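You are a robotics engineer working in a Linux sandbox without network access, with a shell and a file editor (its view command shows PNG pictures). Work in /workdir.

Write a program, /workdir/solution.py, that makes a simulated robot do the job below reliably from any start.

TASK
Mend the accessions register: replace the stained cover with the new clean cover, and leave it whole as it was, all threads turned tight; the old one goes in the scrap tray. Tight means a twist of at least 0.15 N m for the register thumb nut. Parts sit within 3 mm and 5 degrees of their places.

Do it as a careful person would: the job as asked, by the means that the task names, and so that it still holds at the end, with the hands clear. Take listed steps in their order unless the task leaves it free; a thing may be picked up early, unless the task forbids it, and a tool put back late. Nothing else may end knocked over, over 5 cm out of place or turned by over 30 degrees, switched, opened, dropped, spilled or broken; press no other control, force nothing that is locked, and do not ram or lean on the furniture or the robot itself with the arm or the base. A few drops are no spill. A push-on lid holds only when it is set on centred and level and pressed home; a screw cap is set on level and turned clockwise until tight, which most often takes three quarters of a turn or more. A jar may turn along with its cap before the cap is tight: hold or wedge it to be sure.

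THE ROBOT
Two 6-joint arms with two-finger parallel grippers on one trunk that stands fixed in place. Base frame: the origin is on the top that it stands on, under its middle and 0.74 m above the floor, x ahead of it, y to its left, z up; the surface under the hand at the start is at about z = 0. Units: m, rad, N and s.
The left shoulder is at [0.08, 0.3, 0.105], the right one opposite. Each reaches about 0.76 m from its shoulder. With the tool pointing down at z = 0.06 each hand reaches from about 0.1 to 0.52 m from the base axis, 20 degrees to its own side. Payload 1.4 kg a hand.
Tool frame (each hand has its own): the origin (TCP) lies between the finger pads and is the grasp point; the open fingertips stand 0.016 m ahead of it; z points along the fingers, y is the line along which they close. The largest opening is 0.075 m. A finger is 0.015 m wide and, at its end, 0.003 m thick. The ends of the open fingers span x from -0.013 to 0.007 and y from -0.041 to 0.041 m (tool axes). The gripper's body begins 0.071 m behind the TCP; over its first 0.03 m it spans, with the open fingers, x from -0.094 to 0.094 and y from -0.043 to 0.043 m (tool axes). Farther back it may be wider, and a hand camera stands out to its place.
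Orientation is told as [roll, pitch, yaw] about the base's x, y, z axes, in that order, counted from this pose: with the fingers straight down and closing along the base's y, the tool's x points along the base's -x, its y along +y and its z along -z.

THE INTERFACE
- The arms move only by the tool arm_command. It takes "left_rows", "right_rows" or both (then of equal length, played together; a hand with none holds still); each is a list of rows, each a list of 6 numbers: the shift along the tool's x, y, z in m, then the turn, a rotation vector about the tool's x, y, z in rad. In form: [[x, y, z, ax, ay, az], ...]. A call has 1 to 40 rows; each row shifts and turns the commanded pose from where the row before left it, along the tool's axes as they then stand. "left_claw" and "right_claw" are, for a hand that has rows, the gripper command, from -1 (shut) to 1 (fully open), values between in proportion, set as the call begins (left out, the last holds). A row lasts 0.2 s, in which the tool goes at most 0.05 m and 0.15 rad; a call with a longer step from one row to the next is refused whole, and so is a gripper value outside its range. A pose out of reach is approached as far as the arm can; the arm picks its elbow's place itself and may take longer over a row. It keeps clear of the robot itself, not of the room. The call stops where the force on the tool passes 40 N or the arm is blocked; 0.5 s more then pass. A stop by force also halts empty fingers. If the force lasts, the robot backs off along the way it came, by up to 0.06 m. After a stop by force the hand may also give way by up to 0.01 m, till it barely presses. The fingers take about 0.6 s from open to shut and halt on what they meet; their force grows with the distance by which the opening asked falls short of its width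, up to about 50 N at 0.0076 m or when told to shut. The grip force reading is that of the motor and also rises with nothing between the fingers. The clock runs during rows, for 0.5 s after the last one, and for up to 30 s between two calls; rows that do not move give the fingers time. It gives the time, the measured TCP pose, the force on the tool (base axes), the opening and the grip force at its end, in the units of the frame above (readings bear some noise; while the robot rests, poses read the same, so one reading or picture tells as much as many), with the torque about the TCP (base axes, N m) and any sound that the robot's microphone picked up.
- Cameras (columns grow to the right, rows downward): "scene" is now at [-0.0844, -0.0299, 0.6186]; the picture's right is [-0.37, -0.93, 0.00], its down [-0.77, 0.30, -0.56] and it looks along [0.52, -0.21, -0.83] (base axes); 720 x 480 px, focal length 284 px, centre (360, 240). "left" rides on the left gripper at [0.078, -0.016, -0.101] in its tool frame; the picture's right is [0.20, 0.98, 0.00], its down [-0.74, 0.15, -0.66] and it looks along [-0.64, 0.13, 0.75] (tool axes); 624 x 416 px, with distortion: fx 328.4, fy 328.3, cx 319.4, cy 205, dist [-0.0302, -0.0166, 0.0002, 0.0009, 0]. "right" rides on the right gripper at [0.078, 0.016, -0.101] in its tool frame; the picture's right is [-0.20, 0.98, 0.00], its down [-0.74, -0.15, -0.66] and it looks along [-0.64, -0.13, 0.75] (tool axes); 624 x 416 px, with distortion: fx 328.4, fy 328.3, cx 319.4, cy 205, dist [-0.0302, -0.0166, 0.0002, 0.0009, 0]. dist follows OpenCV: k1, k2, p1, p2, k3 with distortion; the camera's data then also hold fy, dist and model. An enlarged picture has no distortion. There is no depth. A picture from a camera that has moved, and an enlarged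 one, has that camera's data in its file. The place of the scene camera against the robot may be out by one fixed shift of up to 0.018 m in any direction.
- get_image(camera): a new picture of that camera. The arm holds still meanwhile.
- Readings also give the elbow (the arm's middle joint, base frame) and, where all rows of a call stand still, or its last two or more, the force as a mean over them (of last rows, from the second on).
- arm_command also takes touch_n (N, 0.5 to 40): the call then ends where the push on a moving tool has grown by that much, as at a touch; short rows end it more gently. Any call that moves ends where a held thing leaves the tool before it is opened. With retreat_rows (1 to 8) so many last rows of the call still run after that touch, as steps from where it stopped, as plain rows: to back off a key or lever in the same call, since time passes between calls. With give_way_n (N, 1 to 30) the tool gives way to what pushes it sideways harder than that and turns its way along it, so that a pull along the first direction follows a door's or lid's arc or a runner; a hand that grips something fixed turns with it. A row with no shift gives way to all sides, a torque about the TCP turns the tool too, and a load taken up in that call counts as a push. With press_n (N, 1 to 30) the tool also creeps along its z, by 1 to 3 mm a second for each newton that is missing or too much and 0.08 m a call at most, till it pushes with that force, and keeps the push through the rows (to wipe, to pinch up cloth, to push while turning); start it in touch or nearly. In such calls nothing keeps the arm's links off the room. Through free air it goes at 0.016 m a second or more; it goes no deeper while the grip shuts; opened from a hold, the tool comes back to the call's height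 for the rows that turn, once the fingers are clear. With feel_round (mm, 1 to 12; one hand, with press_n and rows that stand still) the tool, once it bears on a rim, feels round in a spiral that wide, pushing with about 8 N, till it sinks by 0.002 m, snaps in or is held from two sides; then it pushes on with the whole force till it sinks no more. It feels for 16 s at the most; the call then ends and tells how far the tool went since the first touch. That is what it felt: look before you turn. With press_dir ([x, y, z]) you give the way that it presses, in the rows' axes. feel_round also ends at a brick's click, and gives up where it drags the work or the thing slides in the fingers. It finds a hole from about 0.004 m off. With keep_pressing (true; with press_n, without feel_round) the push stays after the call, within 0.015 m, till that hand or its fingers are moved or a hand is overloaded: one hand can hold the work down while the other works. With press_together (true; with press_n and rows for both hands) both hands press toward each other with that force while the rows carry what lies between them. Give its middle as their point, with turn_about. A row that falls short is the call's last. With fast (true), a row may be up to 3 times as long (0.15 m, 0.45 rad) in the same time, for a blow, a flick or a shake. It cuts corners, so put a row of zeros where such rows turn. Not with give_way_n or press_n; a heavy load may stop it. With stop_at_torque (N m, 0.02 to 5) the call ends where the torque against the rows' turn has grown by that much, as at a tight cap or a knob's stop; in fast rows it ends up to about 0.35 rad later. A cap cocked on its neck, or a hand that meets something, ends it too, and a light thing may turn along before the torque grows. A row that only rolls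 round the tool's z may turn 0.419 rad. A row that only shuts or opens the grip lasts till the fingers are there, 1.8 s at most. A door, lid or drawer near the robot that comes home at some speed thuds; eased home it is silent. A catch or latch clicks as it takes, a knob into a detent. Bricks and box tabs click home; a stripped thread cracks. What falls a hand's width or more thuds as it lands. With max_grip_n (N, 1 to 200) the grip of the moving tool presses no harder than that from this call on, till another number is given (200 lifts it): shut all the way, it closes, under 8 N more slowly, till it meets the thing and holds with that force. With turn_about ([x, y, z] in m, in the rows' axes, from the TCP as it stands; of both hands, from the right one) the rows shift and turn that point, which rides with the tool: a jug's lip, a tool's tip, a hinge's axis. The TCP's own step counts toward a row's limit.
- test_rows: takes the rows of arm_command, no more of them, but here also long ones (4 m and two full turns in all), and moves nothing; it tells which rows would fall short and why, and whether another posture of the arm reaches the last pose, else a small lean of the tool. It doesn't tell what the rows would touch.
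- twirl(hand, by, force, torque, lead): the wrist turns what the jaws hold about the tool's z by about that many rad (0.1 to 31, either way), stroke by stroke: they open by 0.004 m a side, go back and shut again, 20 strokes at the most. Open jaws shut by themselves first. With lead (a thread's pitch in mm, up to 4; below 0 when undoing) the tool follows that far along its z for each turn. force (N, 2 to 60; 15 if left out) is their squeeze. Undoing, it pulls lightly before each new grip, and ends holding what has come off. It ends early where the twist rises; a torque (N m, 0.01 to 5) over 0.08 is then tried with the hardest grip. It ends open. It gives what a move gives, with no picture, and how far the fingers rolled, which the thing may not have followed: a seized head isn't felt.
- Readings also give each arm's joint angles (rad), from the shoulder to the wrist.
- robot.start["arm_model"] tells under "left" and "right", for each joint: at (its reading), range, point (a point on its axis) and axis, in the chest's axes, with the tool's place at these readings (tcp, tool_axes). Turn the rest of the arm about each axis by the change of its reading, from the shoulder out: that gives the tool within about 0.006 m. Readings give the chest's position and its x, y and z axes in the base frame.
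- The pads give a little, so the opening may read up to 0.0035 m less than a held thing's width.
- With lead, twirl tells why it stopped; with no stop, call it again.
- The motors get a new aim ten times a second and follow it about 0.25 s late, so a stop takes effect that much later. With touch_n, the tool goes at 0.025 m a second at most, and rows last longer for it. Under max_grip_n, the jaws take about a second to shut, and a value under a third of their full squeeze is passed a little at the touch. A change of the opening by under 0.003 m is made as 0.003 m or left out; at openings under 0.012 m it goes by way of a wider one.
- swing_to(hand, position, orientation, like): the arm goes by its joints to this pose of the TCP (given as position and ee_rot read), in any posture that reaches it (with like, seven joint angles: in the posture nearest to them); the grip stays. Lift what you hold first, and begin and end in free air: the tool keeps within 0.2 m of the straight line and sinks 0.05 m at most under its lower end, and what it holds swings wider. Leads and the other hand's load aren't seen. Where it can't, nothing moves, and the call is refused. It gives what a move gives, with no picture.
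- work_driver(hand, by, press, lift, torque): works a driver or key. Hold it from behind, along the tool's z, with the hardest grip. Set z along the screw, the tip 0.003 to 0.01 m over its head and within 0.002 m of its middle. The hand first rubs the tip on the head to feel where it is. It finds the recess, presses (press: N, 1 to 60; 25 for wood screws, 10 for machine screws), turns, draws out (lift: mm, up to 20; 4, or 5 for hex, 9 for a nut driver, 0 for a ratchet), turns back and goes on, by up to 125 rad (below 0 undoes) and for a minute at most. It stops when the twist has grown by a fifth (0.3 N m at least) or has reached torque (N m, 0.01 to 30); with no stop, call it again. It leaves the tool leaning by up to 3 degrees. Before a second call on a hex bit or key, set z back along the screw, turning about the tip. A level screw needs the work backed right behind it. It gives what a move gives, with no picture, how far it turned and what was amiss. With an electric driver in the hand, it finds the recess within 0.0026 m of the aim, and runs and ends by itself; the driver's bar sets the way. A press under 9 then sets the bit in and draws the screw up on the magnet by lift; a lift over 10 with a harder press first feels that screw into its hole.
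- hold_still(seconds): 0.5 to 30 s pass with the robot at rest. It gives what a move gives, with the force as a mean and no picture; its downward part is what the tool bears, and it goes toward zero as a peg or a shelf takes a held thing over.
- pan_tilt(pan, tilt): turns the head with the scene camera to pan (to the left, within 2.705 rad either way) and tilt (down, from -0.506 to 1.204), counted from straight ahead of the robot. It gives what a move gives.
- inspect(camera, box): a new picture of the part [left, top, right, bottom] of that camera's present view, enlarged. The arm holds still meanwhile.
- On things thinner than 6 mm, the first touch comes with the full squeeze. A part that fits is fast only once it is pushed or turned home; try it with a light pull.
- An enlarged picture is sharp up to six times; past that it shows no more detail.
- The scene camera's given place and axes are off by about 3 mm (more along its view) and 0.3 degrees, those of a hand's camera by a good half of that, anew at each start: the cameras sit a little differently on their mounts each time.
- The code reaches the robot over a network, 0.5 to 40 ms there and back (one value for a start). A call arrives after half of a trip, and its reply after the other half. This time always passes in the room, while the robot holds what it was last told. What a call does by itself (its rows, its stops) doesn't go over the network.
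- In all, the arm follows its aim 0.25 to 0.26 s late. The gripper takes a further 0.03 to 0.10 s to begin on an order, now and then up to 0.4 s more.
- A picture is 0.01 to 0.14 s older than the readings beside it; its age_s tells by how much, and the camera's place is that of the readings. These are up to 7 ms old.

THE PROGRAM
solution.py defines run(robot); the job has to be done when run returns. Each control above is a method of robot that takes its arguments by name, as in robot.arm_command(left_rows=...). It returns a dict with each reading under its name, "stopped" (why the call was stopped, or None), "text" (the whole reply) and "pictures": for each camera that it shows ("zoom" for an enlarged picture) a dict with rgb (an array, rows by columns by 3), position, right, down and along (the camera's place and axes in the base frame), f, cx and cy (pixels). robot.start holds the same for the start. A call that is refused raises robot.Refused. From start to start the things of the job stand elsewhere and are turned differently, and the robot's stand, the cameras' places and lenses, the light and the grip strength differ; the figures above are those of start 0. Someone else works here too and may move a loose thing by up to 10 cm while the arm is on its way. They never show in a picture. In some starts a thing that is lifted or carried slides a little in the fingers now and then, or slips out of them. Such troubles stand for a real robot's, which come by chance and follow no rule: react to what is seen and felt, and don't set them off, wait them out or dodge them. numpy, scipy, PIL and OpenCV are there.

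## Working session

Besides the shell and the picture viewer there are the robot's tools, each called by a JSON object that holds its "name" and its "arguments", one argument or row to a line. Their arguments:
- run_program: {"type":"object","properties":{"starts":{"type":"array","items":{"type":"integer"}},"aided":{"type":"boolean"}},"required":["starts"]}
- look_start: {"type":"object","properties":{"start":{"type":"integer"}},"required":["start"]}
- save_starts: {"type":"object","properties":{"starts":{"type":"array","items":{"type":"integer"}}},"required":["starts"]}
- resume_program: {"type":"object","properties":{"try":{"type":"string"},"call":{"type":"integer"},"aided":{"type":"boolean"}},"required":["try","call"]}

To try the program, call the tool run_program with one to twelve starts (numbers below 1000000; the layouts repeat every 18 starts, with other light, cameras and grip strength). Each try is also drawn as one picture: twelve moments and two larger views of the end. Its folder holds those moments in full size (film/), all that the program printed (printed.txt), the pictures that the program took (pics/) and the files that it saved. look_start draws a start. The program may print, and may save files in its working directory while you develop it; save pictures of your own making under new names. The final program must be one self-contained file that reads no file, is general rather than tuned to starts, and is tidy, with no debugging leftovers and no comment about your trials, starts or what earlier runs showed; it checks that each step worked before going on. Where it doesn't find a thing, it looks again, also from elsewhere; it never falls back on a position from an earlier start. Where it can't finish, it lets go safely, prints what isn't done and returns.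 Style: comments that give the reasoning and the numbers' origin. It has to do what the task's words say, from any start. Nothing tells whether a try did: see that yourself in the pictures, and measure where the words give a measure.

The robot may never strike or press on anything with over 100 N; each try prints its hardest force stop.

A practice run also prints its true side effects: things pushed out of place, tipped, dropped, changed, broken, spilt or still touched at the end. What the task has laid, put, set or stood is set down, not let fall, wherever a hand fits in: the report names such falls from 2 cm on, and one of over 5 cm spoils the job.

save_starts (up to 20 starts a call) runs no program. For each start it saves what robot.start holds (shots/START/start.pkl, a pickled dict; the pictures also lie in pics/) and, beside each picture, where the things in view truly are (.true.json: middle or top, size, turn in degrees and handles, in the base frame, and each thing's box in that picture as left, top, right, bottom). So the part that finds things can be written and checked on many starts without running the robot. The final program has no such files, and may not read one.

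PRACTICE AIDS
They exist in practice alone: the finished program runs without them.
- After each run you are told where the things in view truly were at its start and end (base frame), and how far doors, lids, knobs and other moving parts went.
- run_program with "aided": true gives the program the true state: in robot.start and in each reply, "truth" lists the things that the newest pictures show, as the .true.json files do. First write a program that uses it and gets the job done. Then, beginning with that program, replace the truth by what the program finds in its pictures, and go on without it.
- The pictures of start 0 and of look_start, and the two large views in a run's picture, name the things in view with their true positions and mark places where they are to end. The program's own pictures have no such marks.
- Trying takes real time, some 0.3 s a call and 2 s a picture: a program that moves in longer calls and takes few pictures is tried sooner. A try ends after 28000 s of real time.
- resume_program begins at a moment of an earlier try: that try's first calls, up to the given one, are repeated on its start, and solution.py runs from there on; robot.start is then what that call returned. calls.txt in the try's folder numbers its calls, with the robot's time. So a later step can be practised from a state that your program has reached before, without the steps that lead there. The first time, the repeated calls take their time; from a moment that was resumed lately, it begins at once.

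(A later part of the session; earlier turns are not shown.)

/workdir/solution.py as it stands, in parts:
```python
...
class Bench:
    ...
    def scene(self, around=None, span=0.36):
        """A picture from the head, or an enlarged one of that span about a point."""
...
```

```bash
cd /workdir && python - <<'E'
import cv2,glob,numpy as np
T=[]
for n in range(251,263):
    f=sorted(glob.glob(f'runs/065_start{n}/pics/*scene.png'))[-1]
    im=cv2.imread(f)[40:400,120:600].copy()
    cv2.putText(im,str(n),(5,25),0,.8,(255,255,255),2);T.append(im)
cv2.imwrite('/workdir/dev/ends_065.png',np.vstack([np.hstack(T[i:i+4]) for i in (0,4,8)]))
E
python dev/off.py runs/065_start* 2>&1 | cut -c1-74; cmp solution.py runs/065_start262/solution.py && echo same; grep -n -B12 -A6 "something is under" solution.py; grep -n -i "start [0-9]\|trial\|earlier run\|debug\|TODO" solution.py
```

```text
065_start251 start [ 0.02 -0.07] end [-1.76 -0.7 ] diff [-1.78 -0.63] tray
065_start252 start [-0.35  0.01] end [-1.6  -0.25] diff [-1.25 -0.27] tray
065_start253 start [-0.36  0.04] end [-1.43 -0.22] diff [-1.07 -0.25] tray
065_start254 start [-0.49  0.05] end [-0.69  0.2 ] diff [-0.19  0.15] tray
065_start255 start [-0.37  0.06] end [-1.4  -0.45] diff [-1.02 -0.51] tray
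065_start256 start [-0.37  0.07] end [-2.68 -0.81] diff [-2.31 -0.88] tray
065_start257 start [-0.32  0.02] end [-0.45 -0.3 ] diff [-0.13 -0.33] tray
065_start258 start [0.04 0.01] end [-0.82 -0.15] diff [-0.86 -0.16] tray-r
065_start259 start [-0.4   0.05] end [-0.77 -0.31] diff [-0.37 -0.36] tray
065_start260 start [-0.31  0.07] end [-1.78 -0.73] diff [-1.46 -0.79] tray
065_start261 start [-0.14  0.04] end [-1.77 -0.7 ] diff [-1.63 -0.74] tray
065_start262 start [-0.29  0.08] end [0.12 0.01] diff [ 0.41 -0.07] tray-r
same
1430-        if not arm.follow(self.roomiest(options())):
1431-            raise Trouble(f'the {arm.load.name} has slipped or was stopped on its way')
1432-
1433-    def put_down(self, arm, goal, opening):
1434-        """Lower the load to a pose, and 3 mm on so that it surely rests; let go only if it lies flat there."""
1435-        arm.line(raised(goal, 0.004) @ arm.grip, step=0.01, touching=True)
1436-        arm.line(raised(goal, -0.003) @ arm.grip, step=0.004, touching=True)
1437-        self.check_load(arm)
1438-        # At full reach the arm's errors alone seem to lift a cover's corner by up to 0.01 m.
1439-        thing = arm.load
1440-        rise = place(arm.load_pose, thing.rim)[:, 2].max() - goal[2, 3]
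1441-        if rise > (0.008 if thing in self.nuts else 0.014):
1442:            raise Trouble(f'something is under the {thing.name}')
1443-        self.let_go(arm, opening)
1444-        thing.lies(level((*thing.pose[:2, 3], goal[2, 3]), heading(thing.pose)), 0.003)
1445-
1446-    def let_go(self, arm, opening):
1447-        """A hand that still pushed would drop onto the table as it opens."""
1448-        thing, arm.load = arm.load, None
```

View /workdir/dev/ends_065.png

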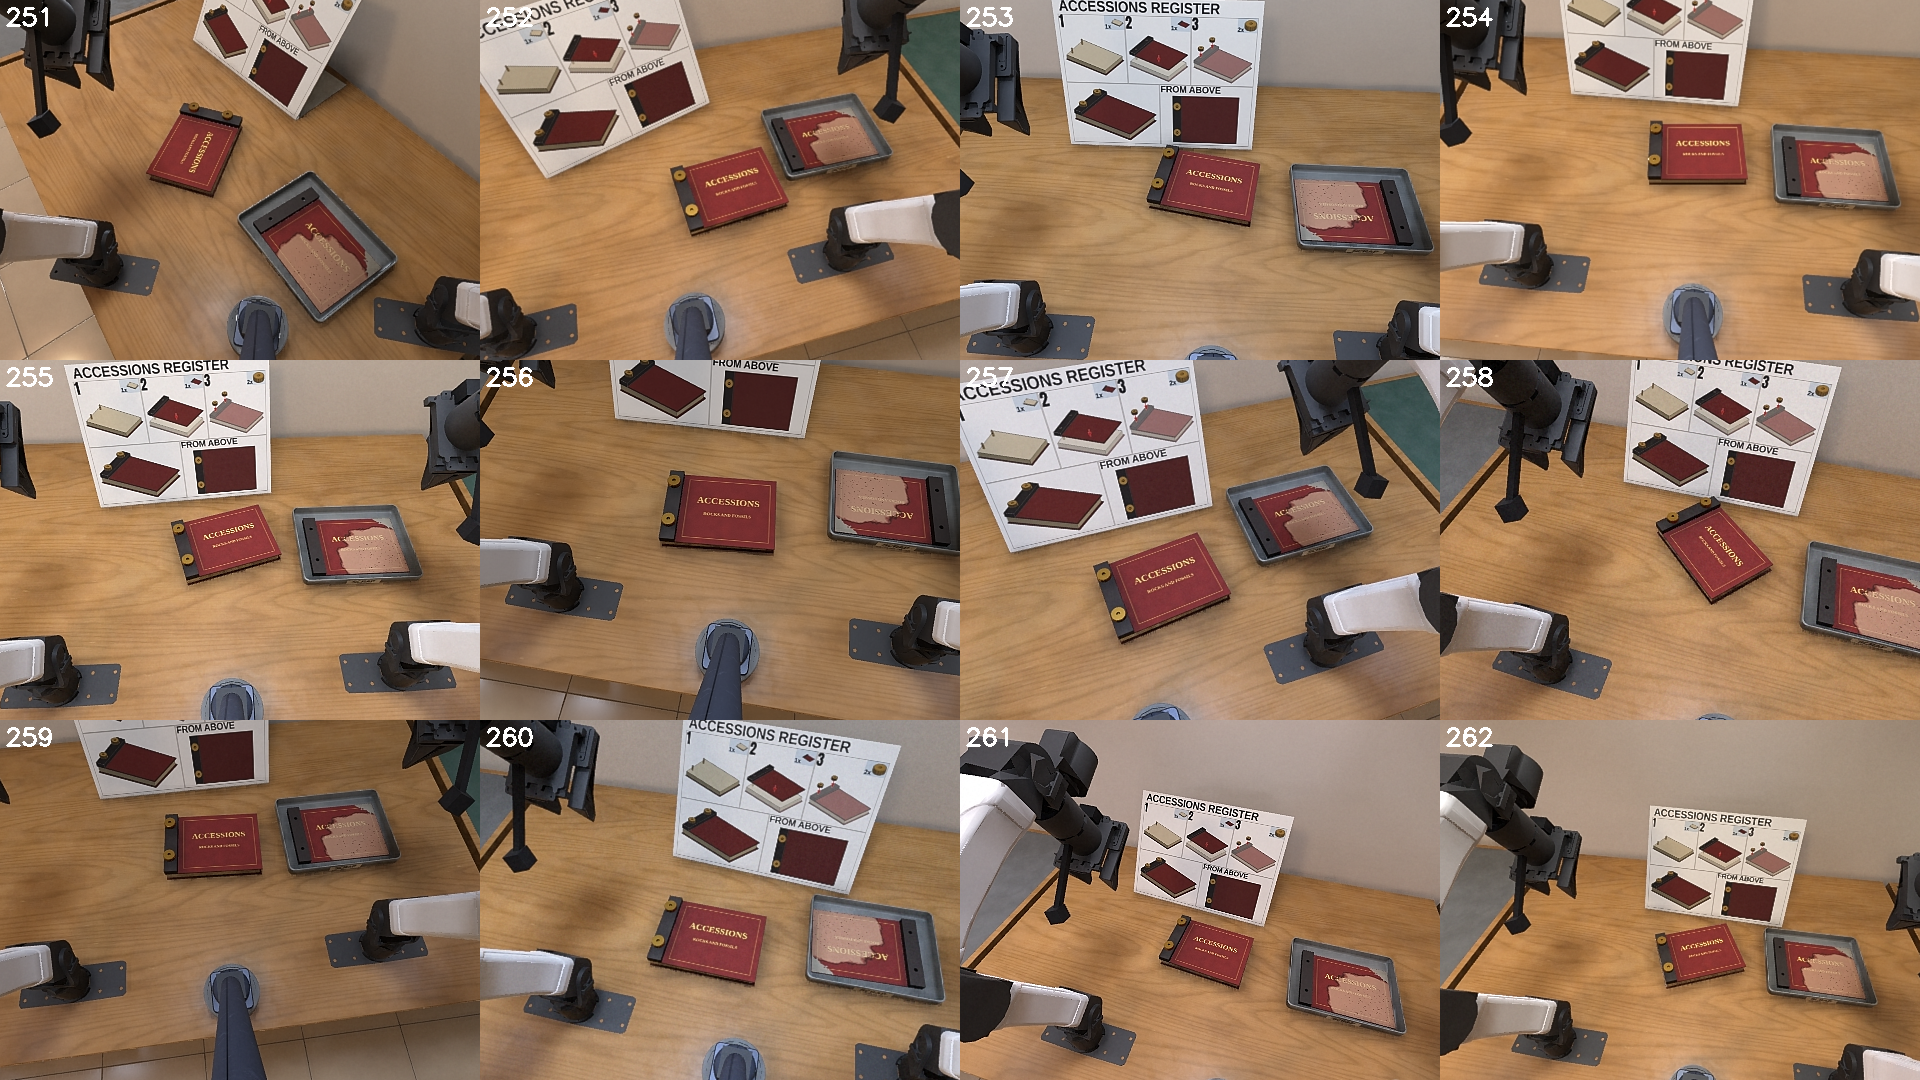

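View /workdir/runs/065_start260/film.png

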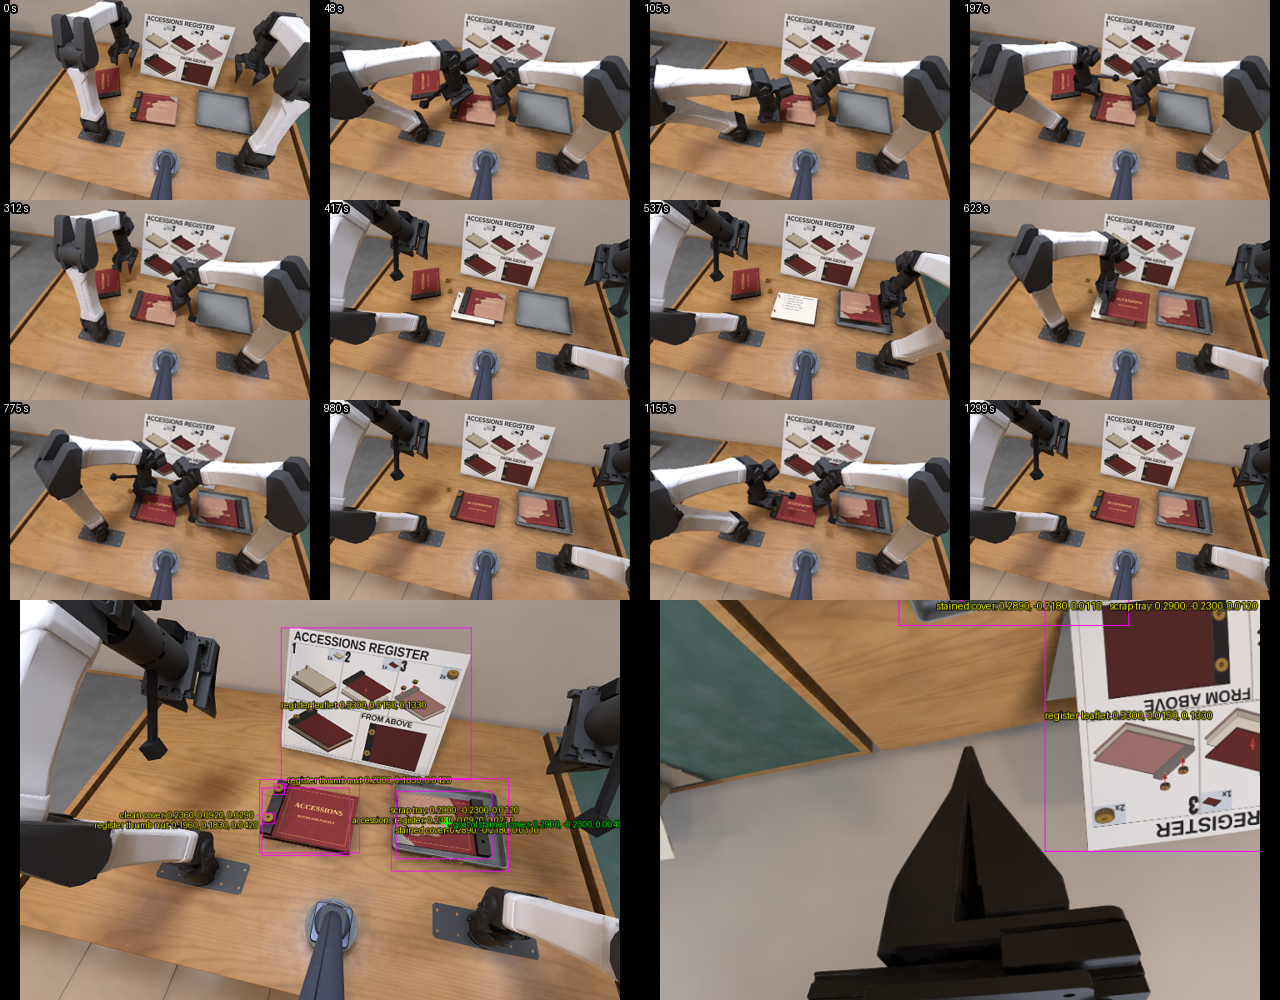

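```bash
cd /workdir && grep -n "def " solution.py | sed -n '/put_down/,$p' | head -70; sed -n 1446,1475p solution.py; awk '{print}' runs/064_start242/calls.txt | cut -c1-150 | sed -n 150,235p
```

```text
1433:    def put_down(self, arm, goal, opening):
1446:    def let_go(self, arm, opening):
1475:def leaning_grip(lean):
1480:def bar_grips():
1494:    def __init__(self, robot):
1502:    def find_things(self):
1510:    def posts_near_first(self):
1515:    def hold_pose(self):
1538:    def hold(self):
1558:    def press(self):
1565:    def release(self):
1573:    def nut_foot(self, post):
1581:    def arc_poses(self, post, shares):
1592:    def arc(self, post, shares, lift=0.0):
1598:    def share_now(self, post):
1602:    def viewing_grip(self, post):
1611:    def reach_nut(self, post):
1616:    def swing_round(self, post, share, lift, **options):
1628:    def wind_back(self, post, share):
1640:    def grip_nut(self, force):
1646:    def stroke(self, post, share, fast=False):
1654:    def comes_off(self):
1671:    def unscrew(self, post):
1691:    def twist(self):
1695:    def tighten(self, post):
1711:    def screw_down(self, post):
1723:    def leave_nut(self):
1729:    def loose_nuts(self):
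1732:    def crowding(self, nut, tools):
1742:    def room_while_held(self, angles):
1747:    def is_handy(self, nut):
1755:    def parking_place(self, lean=0.0):
1776:    def park_nut(self):
1782:    def nut_grip(self, nut, leans):
1800:    def pick_nut(self, nut):
1807:    def postures_over(self, point, height, most_lean=0.7):
1823:    def view_from(self, posture, around=None):
1831:    def find_nut(self, nut):
1841:    def examine(self, nut):
1853:    def turn_over(self, nut):
1882:    def stand_up(self, nut):
1907:    def take_nut_off(self, post):
1912:    def take_nuts_off(self):
1917:    def start_nut(self, post):
1945:    def put_nuts_on(self):
1962:    def tighten_in_turn(self):
1974:    def grip_costs(self, arm, covers):
1989:    def on_pages(self):
1993:    def table_room(self, cover, poses):
2005:    def stopovers(self, cover):
2012:    def plan(self, cover, goals):
2040:    def pick_cover(self, arm, cover, grip):
2056:    def bring(self, cover, goals):
2071:    def slide_plan(self, cover):
2093:    def draw_near(self, cover):
2111:    def over_posts(self):
2114:    def in_tray(self):
2118:    def draw_near_new_cover(self):
2123:    def old_cover_is_scrapped(self):
2128:    def scrap_old_cover(self):
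2147:    def slide_down(self, arm):
2158:    def fit_new_cover(self):
2183:    def check_all(self):
2190:    def set_down(self, arm):
2207:    def free_hands(self):
2219:    def start_afresh(self):
2228:    def attempt(self, step):
2244:def run(robot):
    def let_go(self, arm, opening):
        """A hand that still pushed would drop onto the table as it opens."""
        thing, arm.load = arm.load, None
        thing.lies(arm.load_pose, 0.002, tilt=0.02)
        arm.relax()
        arm.jaws(opening)
        self.rise(arm)


# ------------------------------------------------------------------------------------- the job

ATTEMPTS = 8             # at each step
OPENING = 0.052          # about a nut or the bar: 12 mm of play to either side
TIGHT = 0.38             # N m as read: up to 0.12 of it is the wrist's friction; the pads slip near 0.55
SEAT_STIFFNESS = 0.26    # N m more for each rad that a nut is turned past its seat
PEEP = 0.05              # a cover held this far along the pages lets the camera see a post behind it
BETWEEN_HOLES = np.array([BAR_X, 0, 0])
# The tool about a nut: tips just over the knurl's foot, nut in the pads' middle.
NUT_GRIP = pointing_down((NUT_HUB + 0.001 + FINGERTIP) * UP, 0) @ pose((0.002, 0, 0))
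MOST_LEAN = 0.68         # of the hand about a nut on the table: its body then clears the table by 9 mm
# The open hand's foremost points in the tool's frame: its fingertips, and the front of its body with the jaws' slides.
FINGERTIPS = box_corners((-0.013, -0.003, 0.007), (-OPENING / 2 - 0.003, OPENING / 2 + 0.003), (FINGERTIP,))
OPEN_HAND = np.vstack([FINGERTIPS, box_corners((-0.094, 0.094), np.linspace(-0.07, 0.07, 7), (-0.071,)),
                       *[(FINGER_OUTLINE + (0, OPENING / 2, 0)) * (1, side, 1) for side in (-1, 1)]])
# A post's cone catches a hole from 1.2 mm off, so tries 1.7 mm apart leave no gaps.
SEARCH = np.vstack([np.zeros((1, 3)), ring(0 * UP, 0.0017, 6)[[0, 3, 1, 4, 2, 5]], np.zeros((1, 3)),
                    ring(0 * UP, 0.0032, 12)])


def leaning_grip(lean):
150 357.1 s get_image
151 357.5 s get_image
152 359.9 s arm_command
153 362.0 s arm_command
154 362.0 s get_image
155 362.4 s get_image
156 365.6 s arm_command
157 372.8 s arm_command
158 372.8 s get_image
159 375.2 s arm_command
160 376.8 s arm_command
161 376.8 s get_image
162 378.9 s arm_command
163 380.2 s arm_command
164 382.1 s arm_command
165 383.6 s arm_command
166 388.1 s arm_command
167 389.2 s pan_tilt
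168 389.2 s get_image
169 390.5 s inspect
170 393.2 s inspect
171 396.0 s inspect
172 398.7 s inspect
173 401.6 s pan_tilt
174 401.6 s get_image
175 402.8 s inspect
176 405.1 s inspect
177 407.2 s inspect
178 409.6 s inspect
179 412.6 s arm_command
180 420.9 s arm_command
181 420.9 s get_image
182 425.5 s arm_command
183 425.5 s get_image
184 427.1 s arm_command
185 428.4 s arm_command
186 428.5 s get_image
187 431.8 s arm_command
188 431.8 s get_image
189 440.6 s arm_command
190 440.6 s get_image
191 441.0 s get_image
192 443.4 s arm_command
193 445.1 s arm_command
194 445.2 s get_image
195 447.3 s arm_command
196 448.6 s arm_command
197 450.9 s arm_command
198 454.3 s arm_command
199 455.3 s pan_tilt
200 455.3 s get_image
201 455.6 s inspect
202 458.3 s inspect
203 461.0 s inspect
204 464.1 s arm_command
205 470.0 s arm_command
206 470.1 s get_image
207 474.3 s arm_command
208 474.3 s get_image
209 475.9 s arm_command
210 477.4 s arm_command
211 477.4 s get_image
212 480.7 s arm_command
213 480.8 s get_image
214 486.7 s arm_command
215 486.7 s get_image
216 487.0 s get_image
217 491.5 s arm_command
218 492.8 s arm_command
219 493.9 s arm_command
220 495.0 s arm_command
221 497.4 s arm_command
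222 503.3 s arm_command
223 503.3 s get_image
224 509.6 s arm_command
225 515.5 s arm_command
226 521.4 s arm_command
227 527.3 s arm_command
228 533.2 s arm_command
229 539.2 s arm_command
230 545.1 s arm_command
231 551.0 s arm_command
232 556.9 s arm_command
233 562.8 s arm_command
234 565.8 s arm_command
235 568.1 s arm_command
```

```bash
cd /workdir && sed -n 2050,2070p solution.py; sed -n 2111,2146p solution.py; sed -n 2183,2263p solution.py; ls runs/064_start242/pics | grep png | sed -n 55,100p | tr '\n' ' '; cat dev/mk.sh dev/e11.py; cat dev/rec.py | head -60
```

```text
        if cover.pose[2, 3] > 0.008:
            cover.pose = self.on_pages()[0]        # where to lay it if it has to be put back
        self.lift(arm)
        cover.edges = cover_edges
        self.check_load(arm)

    def bring(self, cover, goals):
        """Get a cover into a hand that can take it to one of the goals. Returns that arm and goal."""
        self.draw_near(cover)
        for _ in range(3):
            arm, grip, goal, last = self.plan(cover, goals)
            self.missed.append(cover.pose @ grip)
            self.pick_cover(arm, cover, grip)
            self.missed.pop()
            if last:
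                return arm, goal
            self.carry(arm, goal)
            self.put_down(arm, goal, OPENING)
            self.rest(arm)
        raise Trouble(f'the {cover.name} cannot be brought to its place')

    def over_posts(self):
        return np.array([[self.register.pose @ pose((PEEP, 0, 0)), self.register.pose]])

    def in_tray(self):
        """Shifted toward its free end, a cover leaves the outer finger room inside the rim."""
        return np.array([[self.tray.pose @ level(TRAY_FLOOR * UP, yaw) @ pose((0.006, 0, 0))] for yaw in (0, np.pi)])

    def draw_near_new_cover(self):
        """Done first, while no nuts lie in its way; and no nut comes off unless the job can be finished."""
        self.draw_near(self.new)
        self.plan(self.new, self.over_posts())

    def old_cover_is_scrapped(self):
        """Flat, and within the tray's outline."""
        rim = place(self.old.pose, COVER_RIM)
        return self.top is not self.old and self.tray.distance(rim).max() < 0.002 and rim[:, 2].max() < 0.016

    def scrap_old_cover(self):
        self.release()
        self.survey([self.register, self.old, self.new, self.tray])
        if self.old_cover_is_scrapped():
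            return
        arm, goal = self.bring(self.old, self.in_tray())
        for _ in range(3):
            self.carry(arm, goal)
            # The tray may have been moved meanwhile; its rim shows all round the cover.
            self.scene()
            self.spot_tray()
            before, goal = goal, min(self.in_tray()[:, 0], key=lambda frame: abs(gap(goal, frame)[5]))
            if norm(gap(before, goal)[:2]) < 0.01:
                break
        self.put_down(arm, goal, 0.04)
        self.survey([self.register, self.old, self.new, self.tray])
        if not self.old_cover_is_scrapped():
            raise Trouble('the stained cover is not in the tray')

    def check_all(self):
        """With the hands folded away, see that all is where it belongs."""
        self.release()
        self.survey([self.register, self.old, self.tray])
        if not self.old_cover_is_scrapped():
            self.scrap_old_cover()

    def set_down(self, arm):
        """Put a load where it can safely lie; failing that, lower it on the spot till it touches."""
        try:
            self.check_load(arm)
            self.lift(arm)
            if arm.load in self.nuts:
                self.park_nut()
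            else:
                goal = arm.load.pose
                self.carry(arm, goal)
                self.put_down(arm, goal, OPENING)
        except Trouble:
            if arm.load and arm.width > 0.018:
                arm.line(raised(arm.tool, -arm.load_pose[2, 3]), step=0.004, lean=0.3, touching=True, touch_n=8)
            if arm.load:
                self.let_go(arm, OPENING)

    def free_hands(self):
        for arm in self.arms:
            if arm.load in self.nuts and self.turns_out[self.nuts.index(arm.load)] is not None:
                arm.load = None               # it may be on its thread
            if arm.load:
                self.set_down(arm)
            elif not (self.holding and arm is self.holder):
                if arm.width < OPENING - 0.005:
                    arm.jaws(OPENING)
                self.rise(arm)
        self.release()

    def start_afresh(self):
        """After a trouble: empty the hands and find everything anew."""
        self.free_hands()
        if self.worker:
            self.survey([self.register, self.old, self.new, self.tray, *self.nuts])
            for nut in self.loose_nuts():
                if nut.pose[2, 3] > 0.002:        # on something, and so in the way
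                    self.stand_up(nut)

    def attempt(self, step):
        """Every step can be taken up again from wherever a trouble has left it."""
        for retry in range(ATTEMPTS):
            try:
                if retry:
                    self.start_afresh()
                if retry == 3:                # by now a false calibration is as likely as bad luck
                    for arm in self.arms:
                        arm.doubt = arm.doubt + Arm.FIRST_DOUBT / 2
                step()
                return True
            except self.troubles as trouble:
                print(f'Trouble: {trouble}')
        return False


def run(robot):
    job = Job(robot)
    steps = [('finding the parts', job.find_things),
             ('getting the clean cover within reach', job.draw_near_new_cover),
             ('taking the thumb nuts off', job.take_nuts_off),
             ('laying the stained cover in the scrap tray', job.scrap_old_cover),
             ('fitting the clean cover', job.fit_new_cover),
             ('screwing the thumb nuts on', job.put_nuts_on),
             ('tightening them in turn', job.tighten_in_turn),
             ('the last check', job.check_all)]
    while steps and job.attempt(steps[0][1]):
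        steps.pop(0)
    if not steps:
        print('The register is mended and the stained cover is in the scrap tray.')
        return
    try:
        job.free_hands()
    except job.troubles as trouble:
        print(f'Trouble: {trouble}')
    print('Not done: ' + '; '.join(name for name, _ in steps) + '.')
202_scene.png 203_zoom.png 204_zoom.png 205_zoom.png 206_zoom.png 208_scene.png 209_zoom.png 210_zoom.png 211_zoom.png 212_zoom.png 215_right.png 218_right.png 221_right.png 223_right.png 225_right.png 226_scene.png 229_right.png 235_scene.png 236_zoom.png 237_zoom.png 238_zoom.png 241_left.png 243_left.png 246_left.png 249_left.png 251_left.png 252_left.png 259_left.png 275_left.png 276_left.png 281_left.png 288_left.png 292_left.png 296_right.png 305_zoom.png 307_zoom.png 314_scene.png 315_zoom.png 316_zoom.png 318_scene.png 321_zoom.png 324_zoom.png 325_zoom.png 329_right.png 339_zoom.png 341_zoom.png cd /workdir; cat src/p*.py dev/rec.py dev/$1 > solution.py
def go(): whole()

# ======== development only
import pickle, os, time, traceback, sys
np.set_printoptions(precision=3,suppress=True,linewidth=200)
class Rec:
    def __init__(s,robot): s.robot=robot; s.log=[]; s.start=robot.start; s.note={}; s.Refused=robot.Refused; s.last=robot.start; s.n=0; s.t=robot.start['time']
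    def __getattr__(s,name):
        def f(**kw):
            r=getattr(s.robot,name)(**kw);s.n+=1
            s.log.append(dict(name=name,kw=kw,r=r,note=dict(s.note),n=s.n))
            if 'time' in r: s.last=r;s.t=r['time']
            if r.get('stopped'): say('STOP',r['stopped'][:110])
            for k in r:
                if 'reach' in k or 'sound' in k or 'hear' in k or 'leant' in k: say('NOTE',k[:30],str(r[k])[:110])
            return r
        return f
    def save(s): pickle.dump(dict(start=s.start,log=s.log),open('log.pkl','wb'))
RB=None;OUT=None
def say(*a):
    OUT.write(f'[{RB.n} {RB.t:.0f}] '+' '.join(f'{x:.3f}' if isinstance(x,float) else str(x) for x in a)+'\n');OUT.flush()
def truth(name,r=None): return [level([*t['centre'][:2],t['foot_top_z'][0]],np.radians(t['yaw'])) for t in (r or RB.last).get('truth',[]) if t['name']==name and 'centre' in t]
def draw(view,frame,model,name=None):
    im=view.image.astype('u1');E=model(inv(frame)[:3,3]);found,across,seen,sharp=find_edges(view,frame,E,3);u=view.pixels(place(frame,E[:,:3]))
    good=sharp&(abs(((u-found)*across).sum(1))<1.5)
    for p,s,g in zip(u,seen,good):
        if s: cv2.circle(im,(int(round(p[0])),int(round(p[1]))),1,(0,255,0) if g else (0,128,255),-1)
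    if name: cv2.imwrite(name,im[...,::-1])
    return im
_fit=Fit.__init__
def _fit2(s,view,model,guess,doubt,tries=1):
    _fit(s,view,model,guess,doubt,tries)
    say('fit',model.__name__,'OK' if s.convincing else 'FAIL',s.matched,round(s.share,2),(s.twist[:3]*1e3).round(1),np.degrees(s.twist[3:]).round(1))
    draw(view,s.pose,model,f'f{RB.n:03d}.jpg')
Fit.__init__=_fit2
def _trace(cls,names):
    for name in names:
        if not hasattr(cls,name): continue
        def mk(name,f):
            def g(s,*a,**k):
                say('>',name,*[getattr(x,'side',None) or getattr(x,'name',None) or (x if np.isscalar(x) else '') for x in a]);return f(s,*a,**k)
            return g
        setattr(cls,name,mk(name,getattr(cls,name)))
_trace(Job,'survey hold release reach_nut unscrew park_nut take put_down pick_cover carry draw_near approach start_afresh start_nut tighten screw_down set_down pick_nut slide_down examine turn_over stand_up move_load'.split())
_follow=Arm.follow
def _follow2(s,path,touching=False,**o):
    r=_follow(s,path,touching,**o);d=gap(s.tool_at(path[-1])[0],s.tool)
    say('  mv',s.side[0],len(path),'F' if o.get('fast') else '','T' if touching else '','tcp',(s.tool[:3,3]*1e3).round(1),'miss',(d[:3]*1e3).round(1),((s.angles-path[-1])*1e3).round(0).astype(int),'w',round(s.width*1e3,1),'F',s.reading('wrist_force'),'Mz',s.reading('moment')[2]);return r
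Arm.follow=_follow2
CK='/workdir/tmp/ck';os.makedirs(CK,exist_ok=True)
def _key(r): return '%.1f_%.4f_%.4f_%.4f'%(r['time'],r['left_position'][0],r['left_position'][1],r['right_position'][1])
class _P(pickle.Pickler):
    def persistent_id(s,o):
        if o is RB: return ('rb',)
        if o is RB.Refused or o is Trouble: return ('g','Trouble')
        if isinstance(o,type(say)) and o.__name__.endswith('_edges'): return ('g',o.__name__)
        if isinstance(o,type) and globals().get(o.__name__) is o and o.__name__ in ('Job','Arm','Chain','Room','Thing','View','Nut'): return ('g',o.__name__)
class _U(pickle.Unpickler):
    def persistent_load(s,p): return RB if p[0]=='rb' else globals()[p[1]]
def checkpoint(job,label):
    r=RB.hold_still(seconds=.5);say('CHECKPOINT',label,'call',RB.n)
```

```bash
cd /workdir && ls runs/064_start242/pics | grep png | sed -n 44,58p | tr '\n' ' '; python - <<'E'
import cv2,glob,numpy as np,json,os
F=sorted(glob.glob('runs/064_start242/pics/*.png'))
F=[f for f in F if 180<=int(os.path.basename(f)[:3])<=235 and 'zoom' not in f][:16]
T=[]
for f in F:
    im=cv2.resize(cv2.imread(f),(480,320));cv2.putText(im,os.path.basename(f),(5,25),0,.7,(255,255,255),2);T.append(im)
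while len(T)<16:T.append(T[0]*0)
cv2.imwrite('dev/m242.png',np.vstack([np.hstack(T[i:i+4]) for i in (0,4,8,12)]))
E
```

```text
169_zoom.png 172_left.png 174_left.png 179_left.png 181_left.png 183_left.png 184_scene.png 187_left.png 188_left.png 191_left.png 195_left.png 202_scene.png 203_zoom.png 204_zoom.png 205_zoom.png 
```

View /workdir/dev/m242.png

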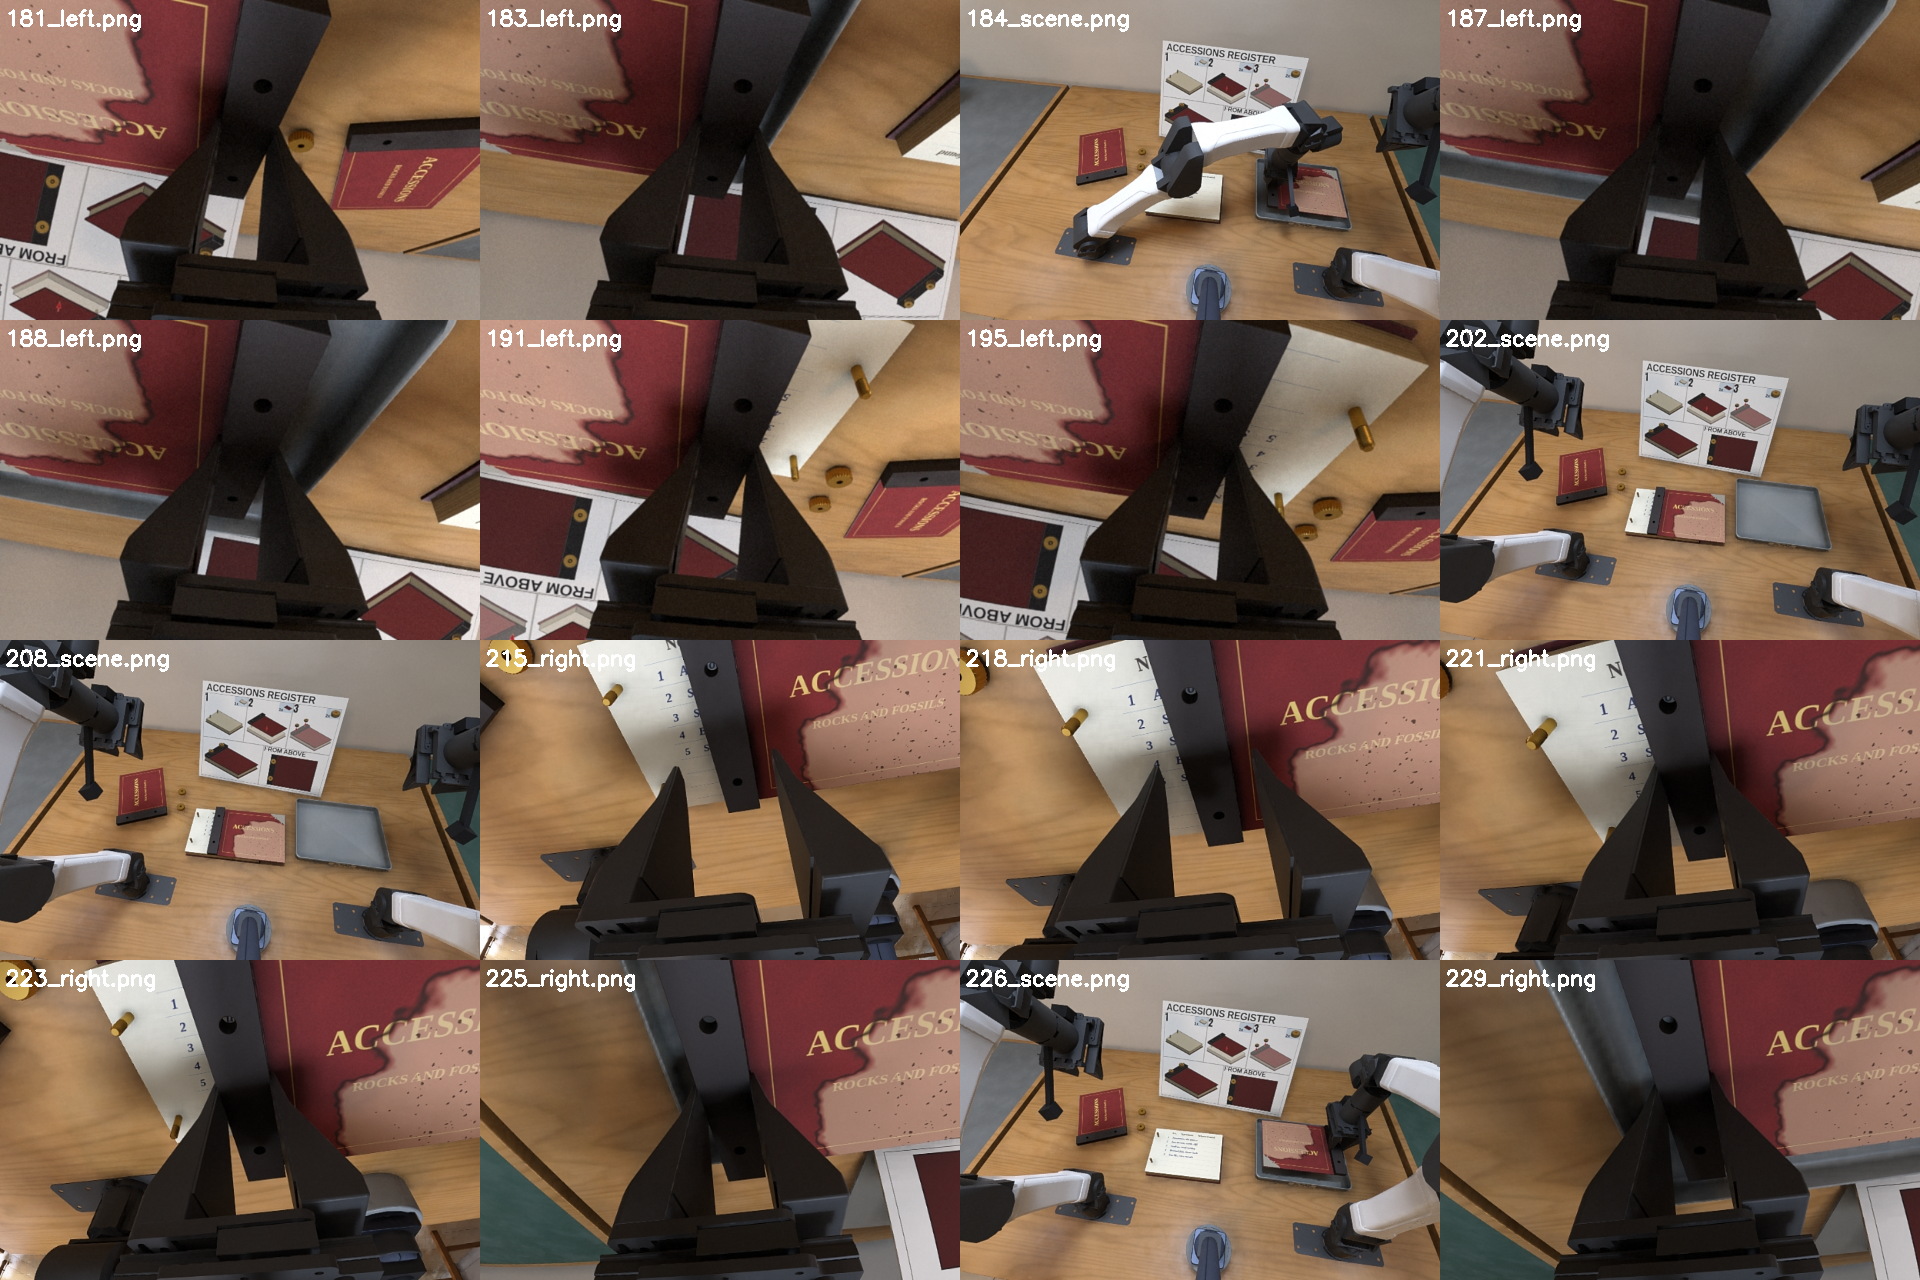

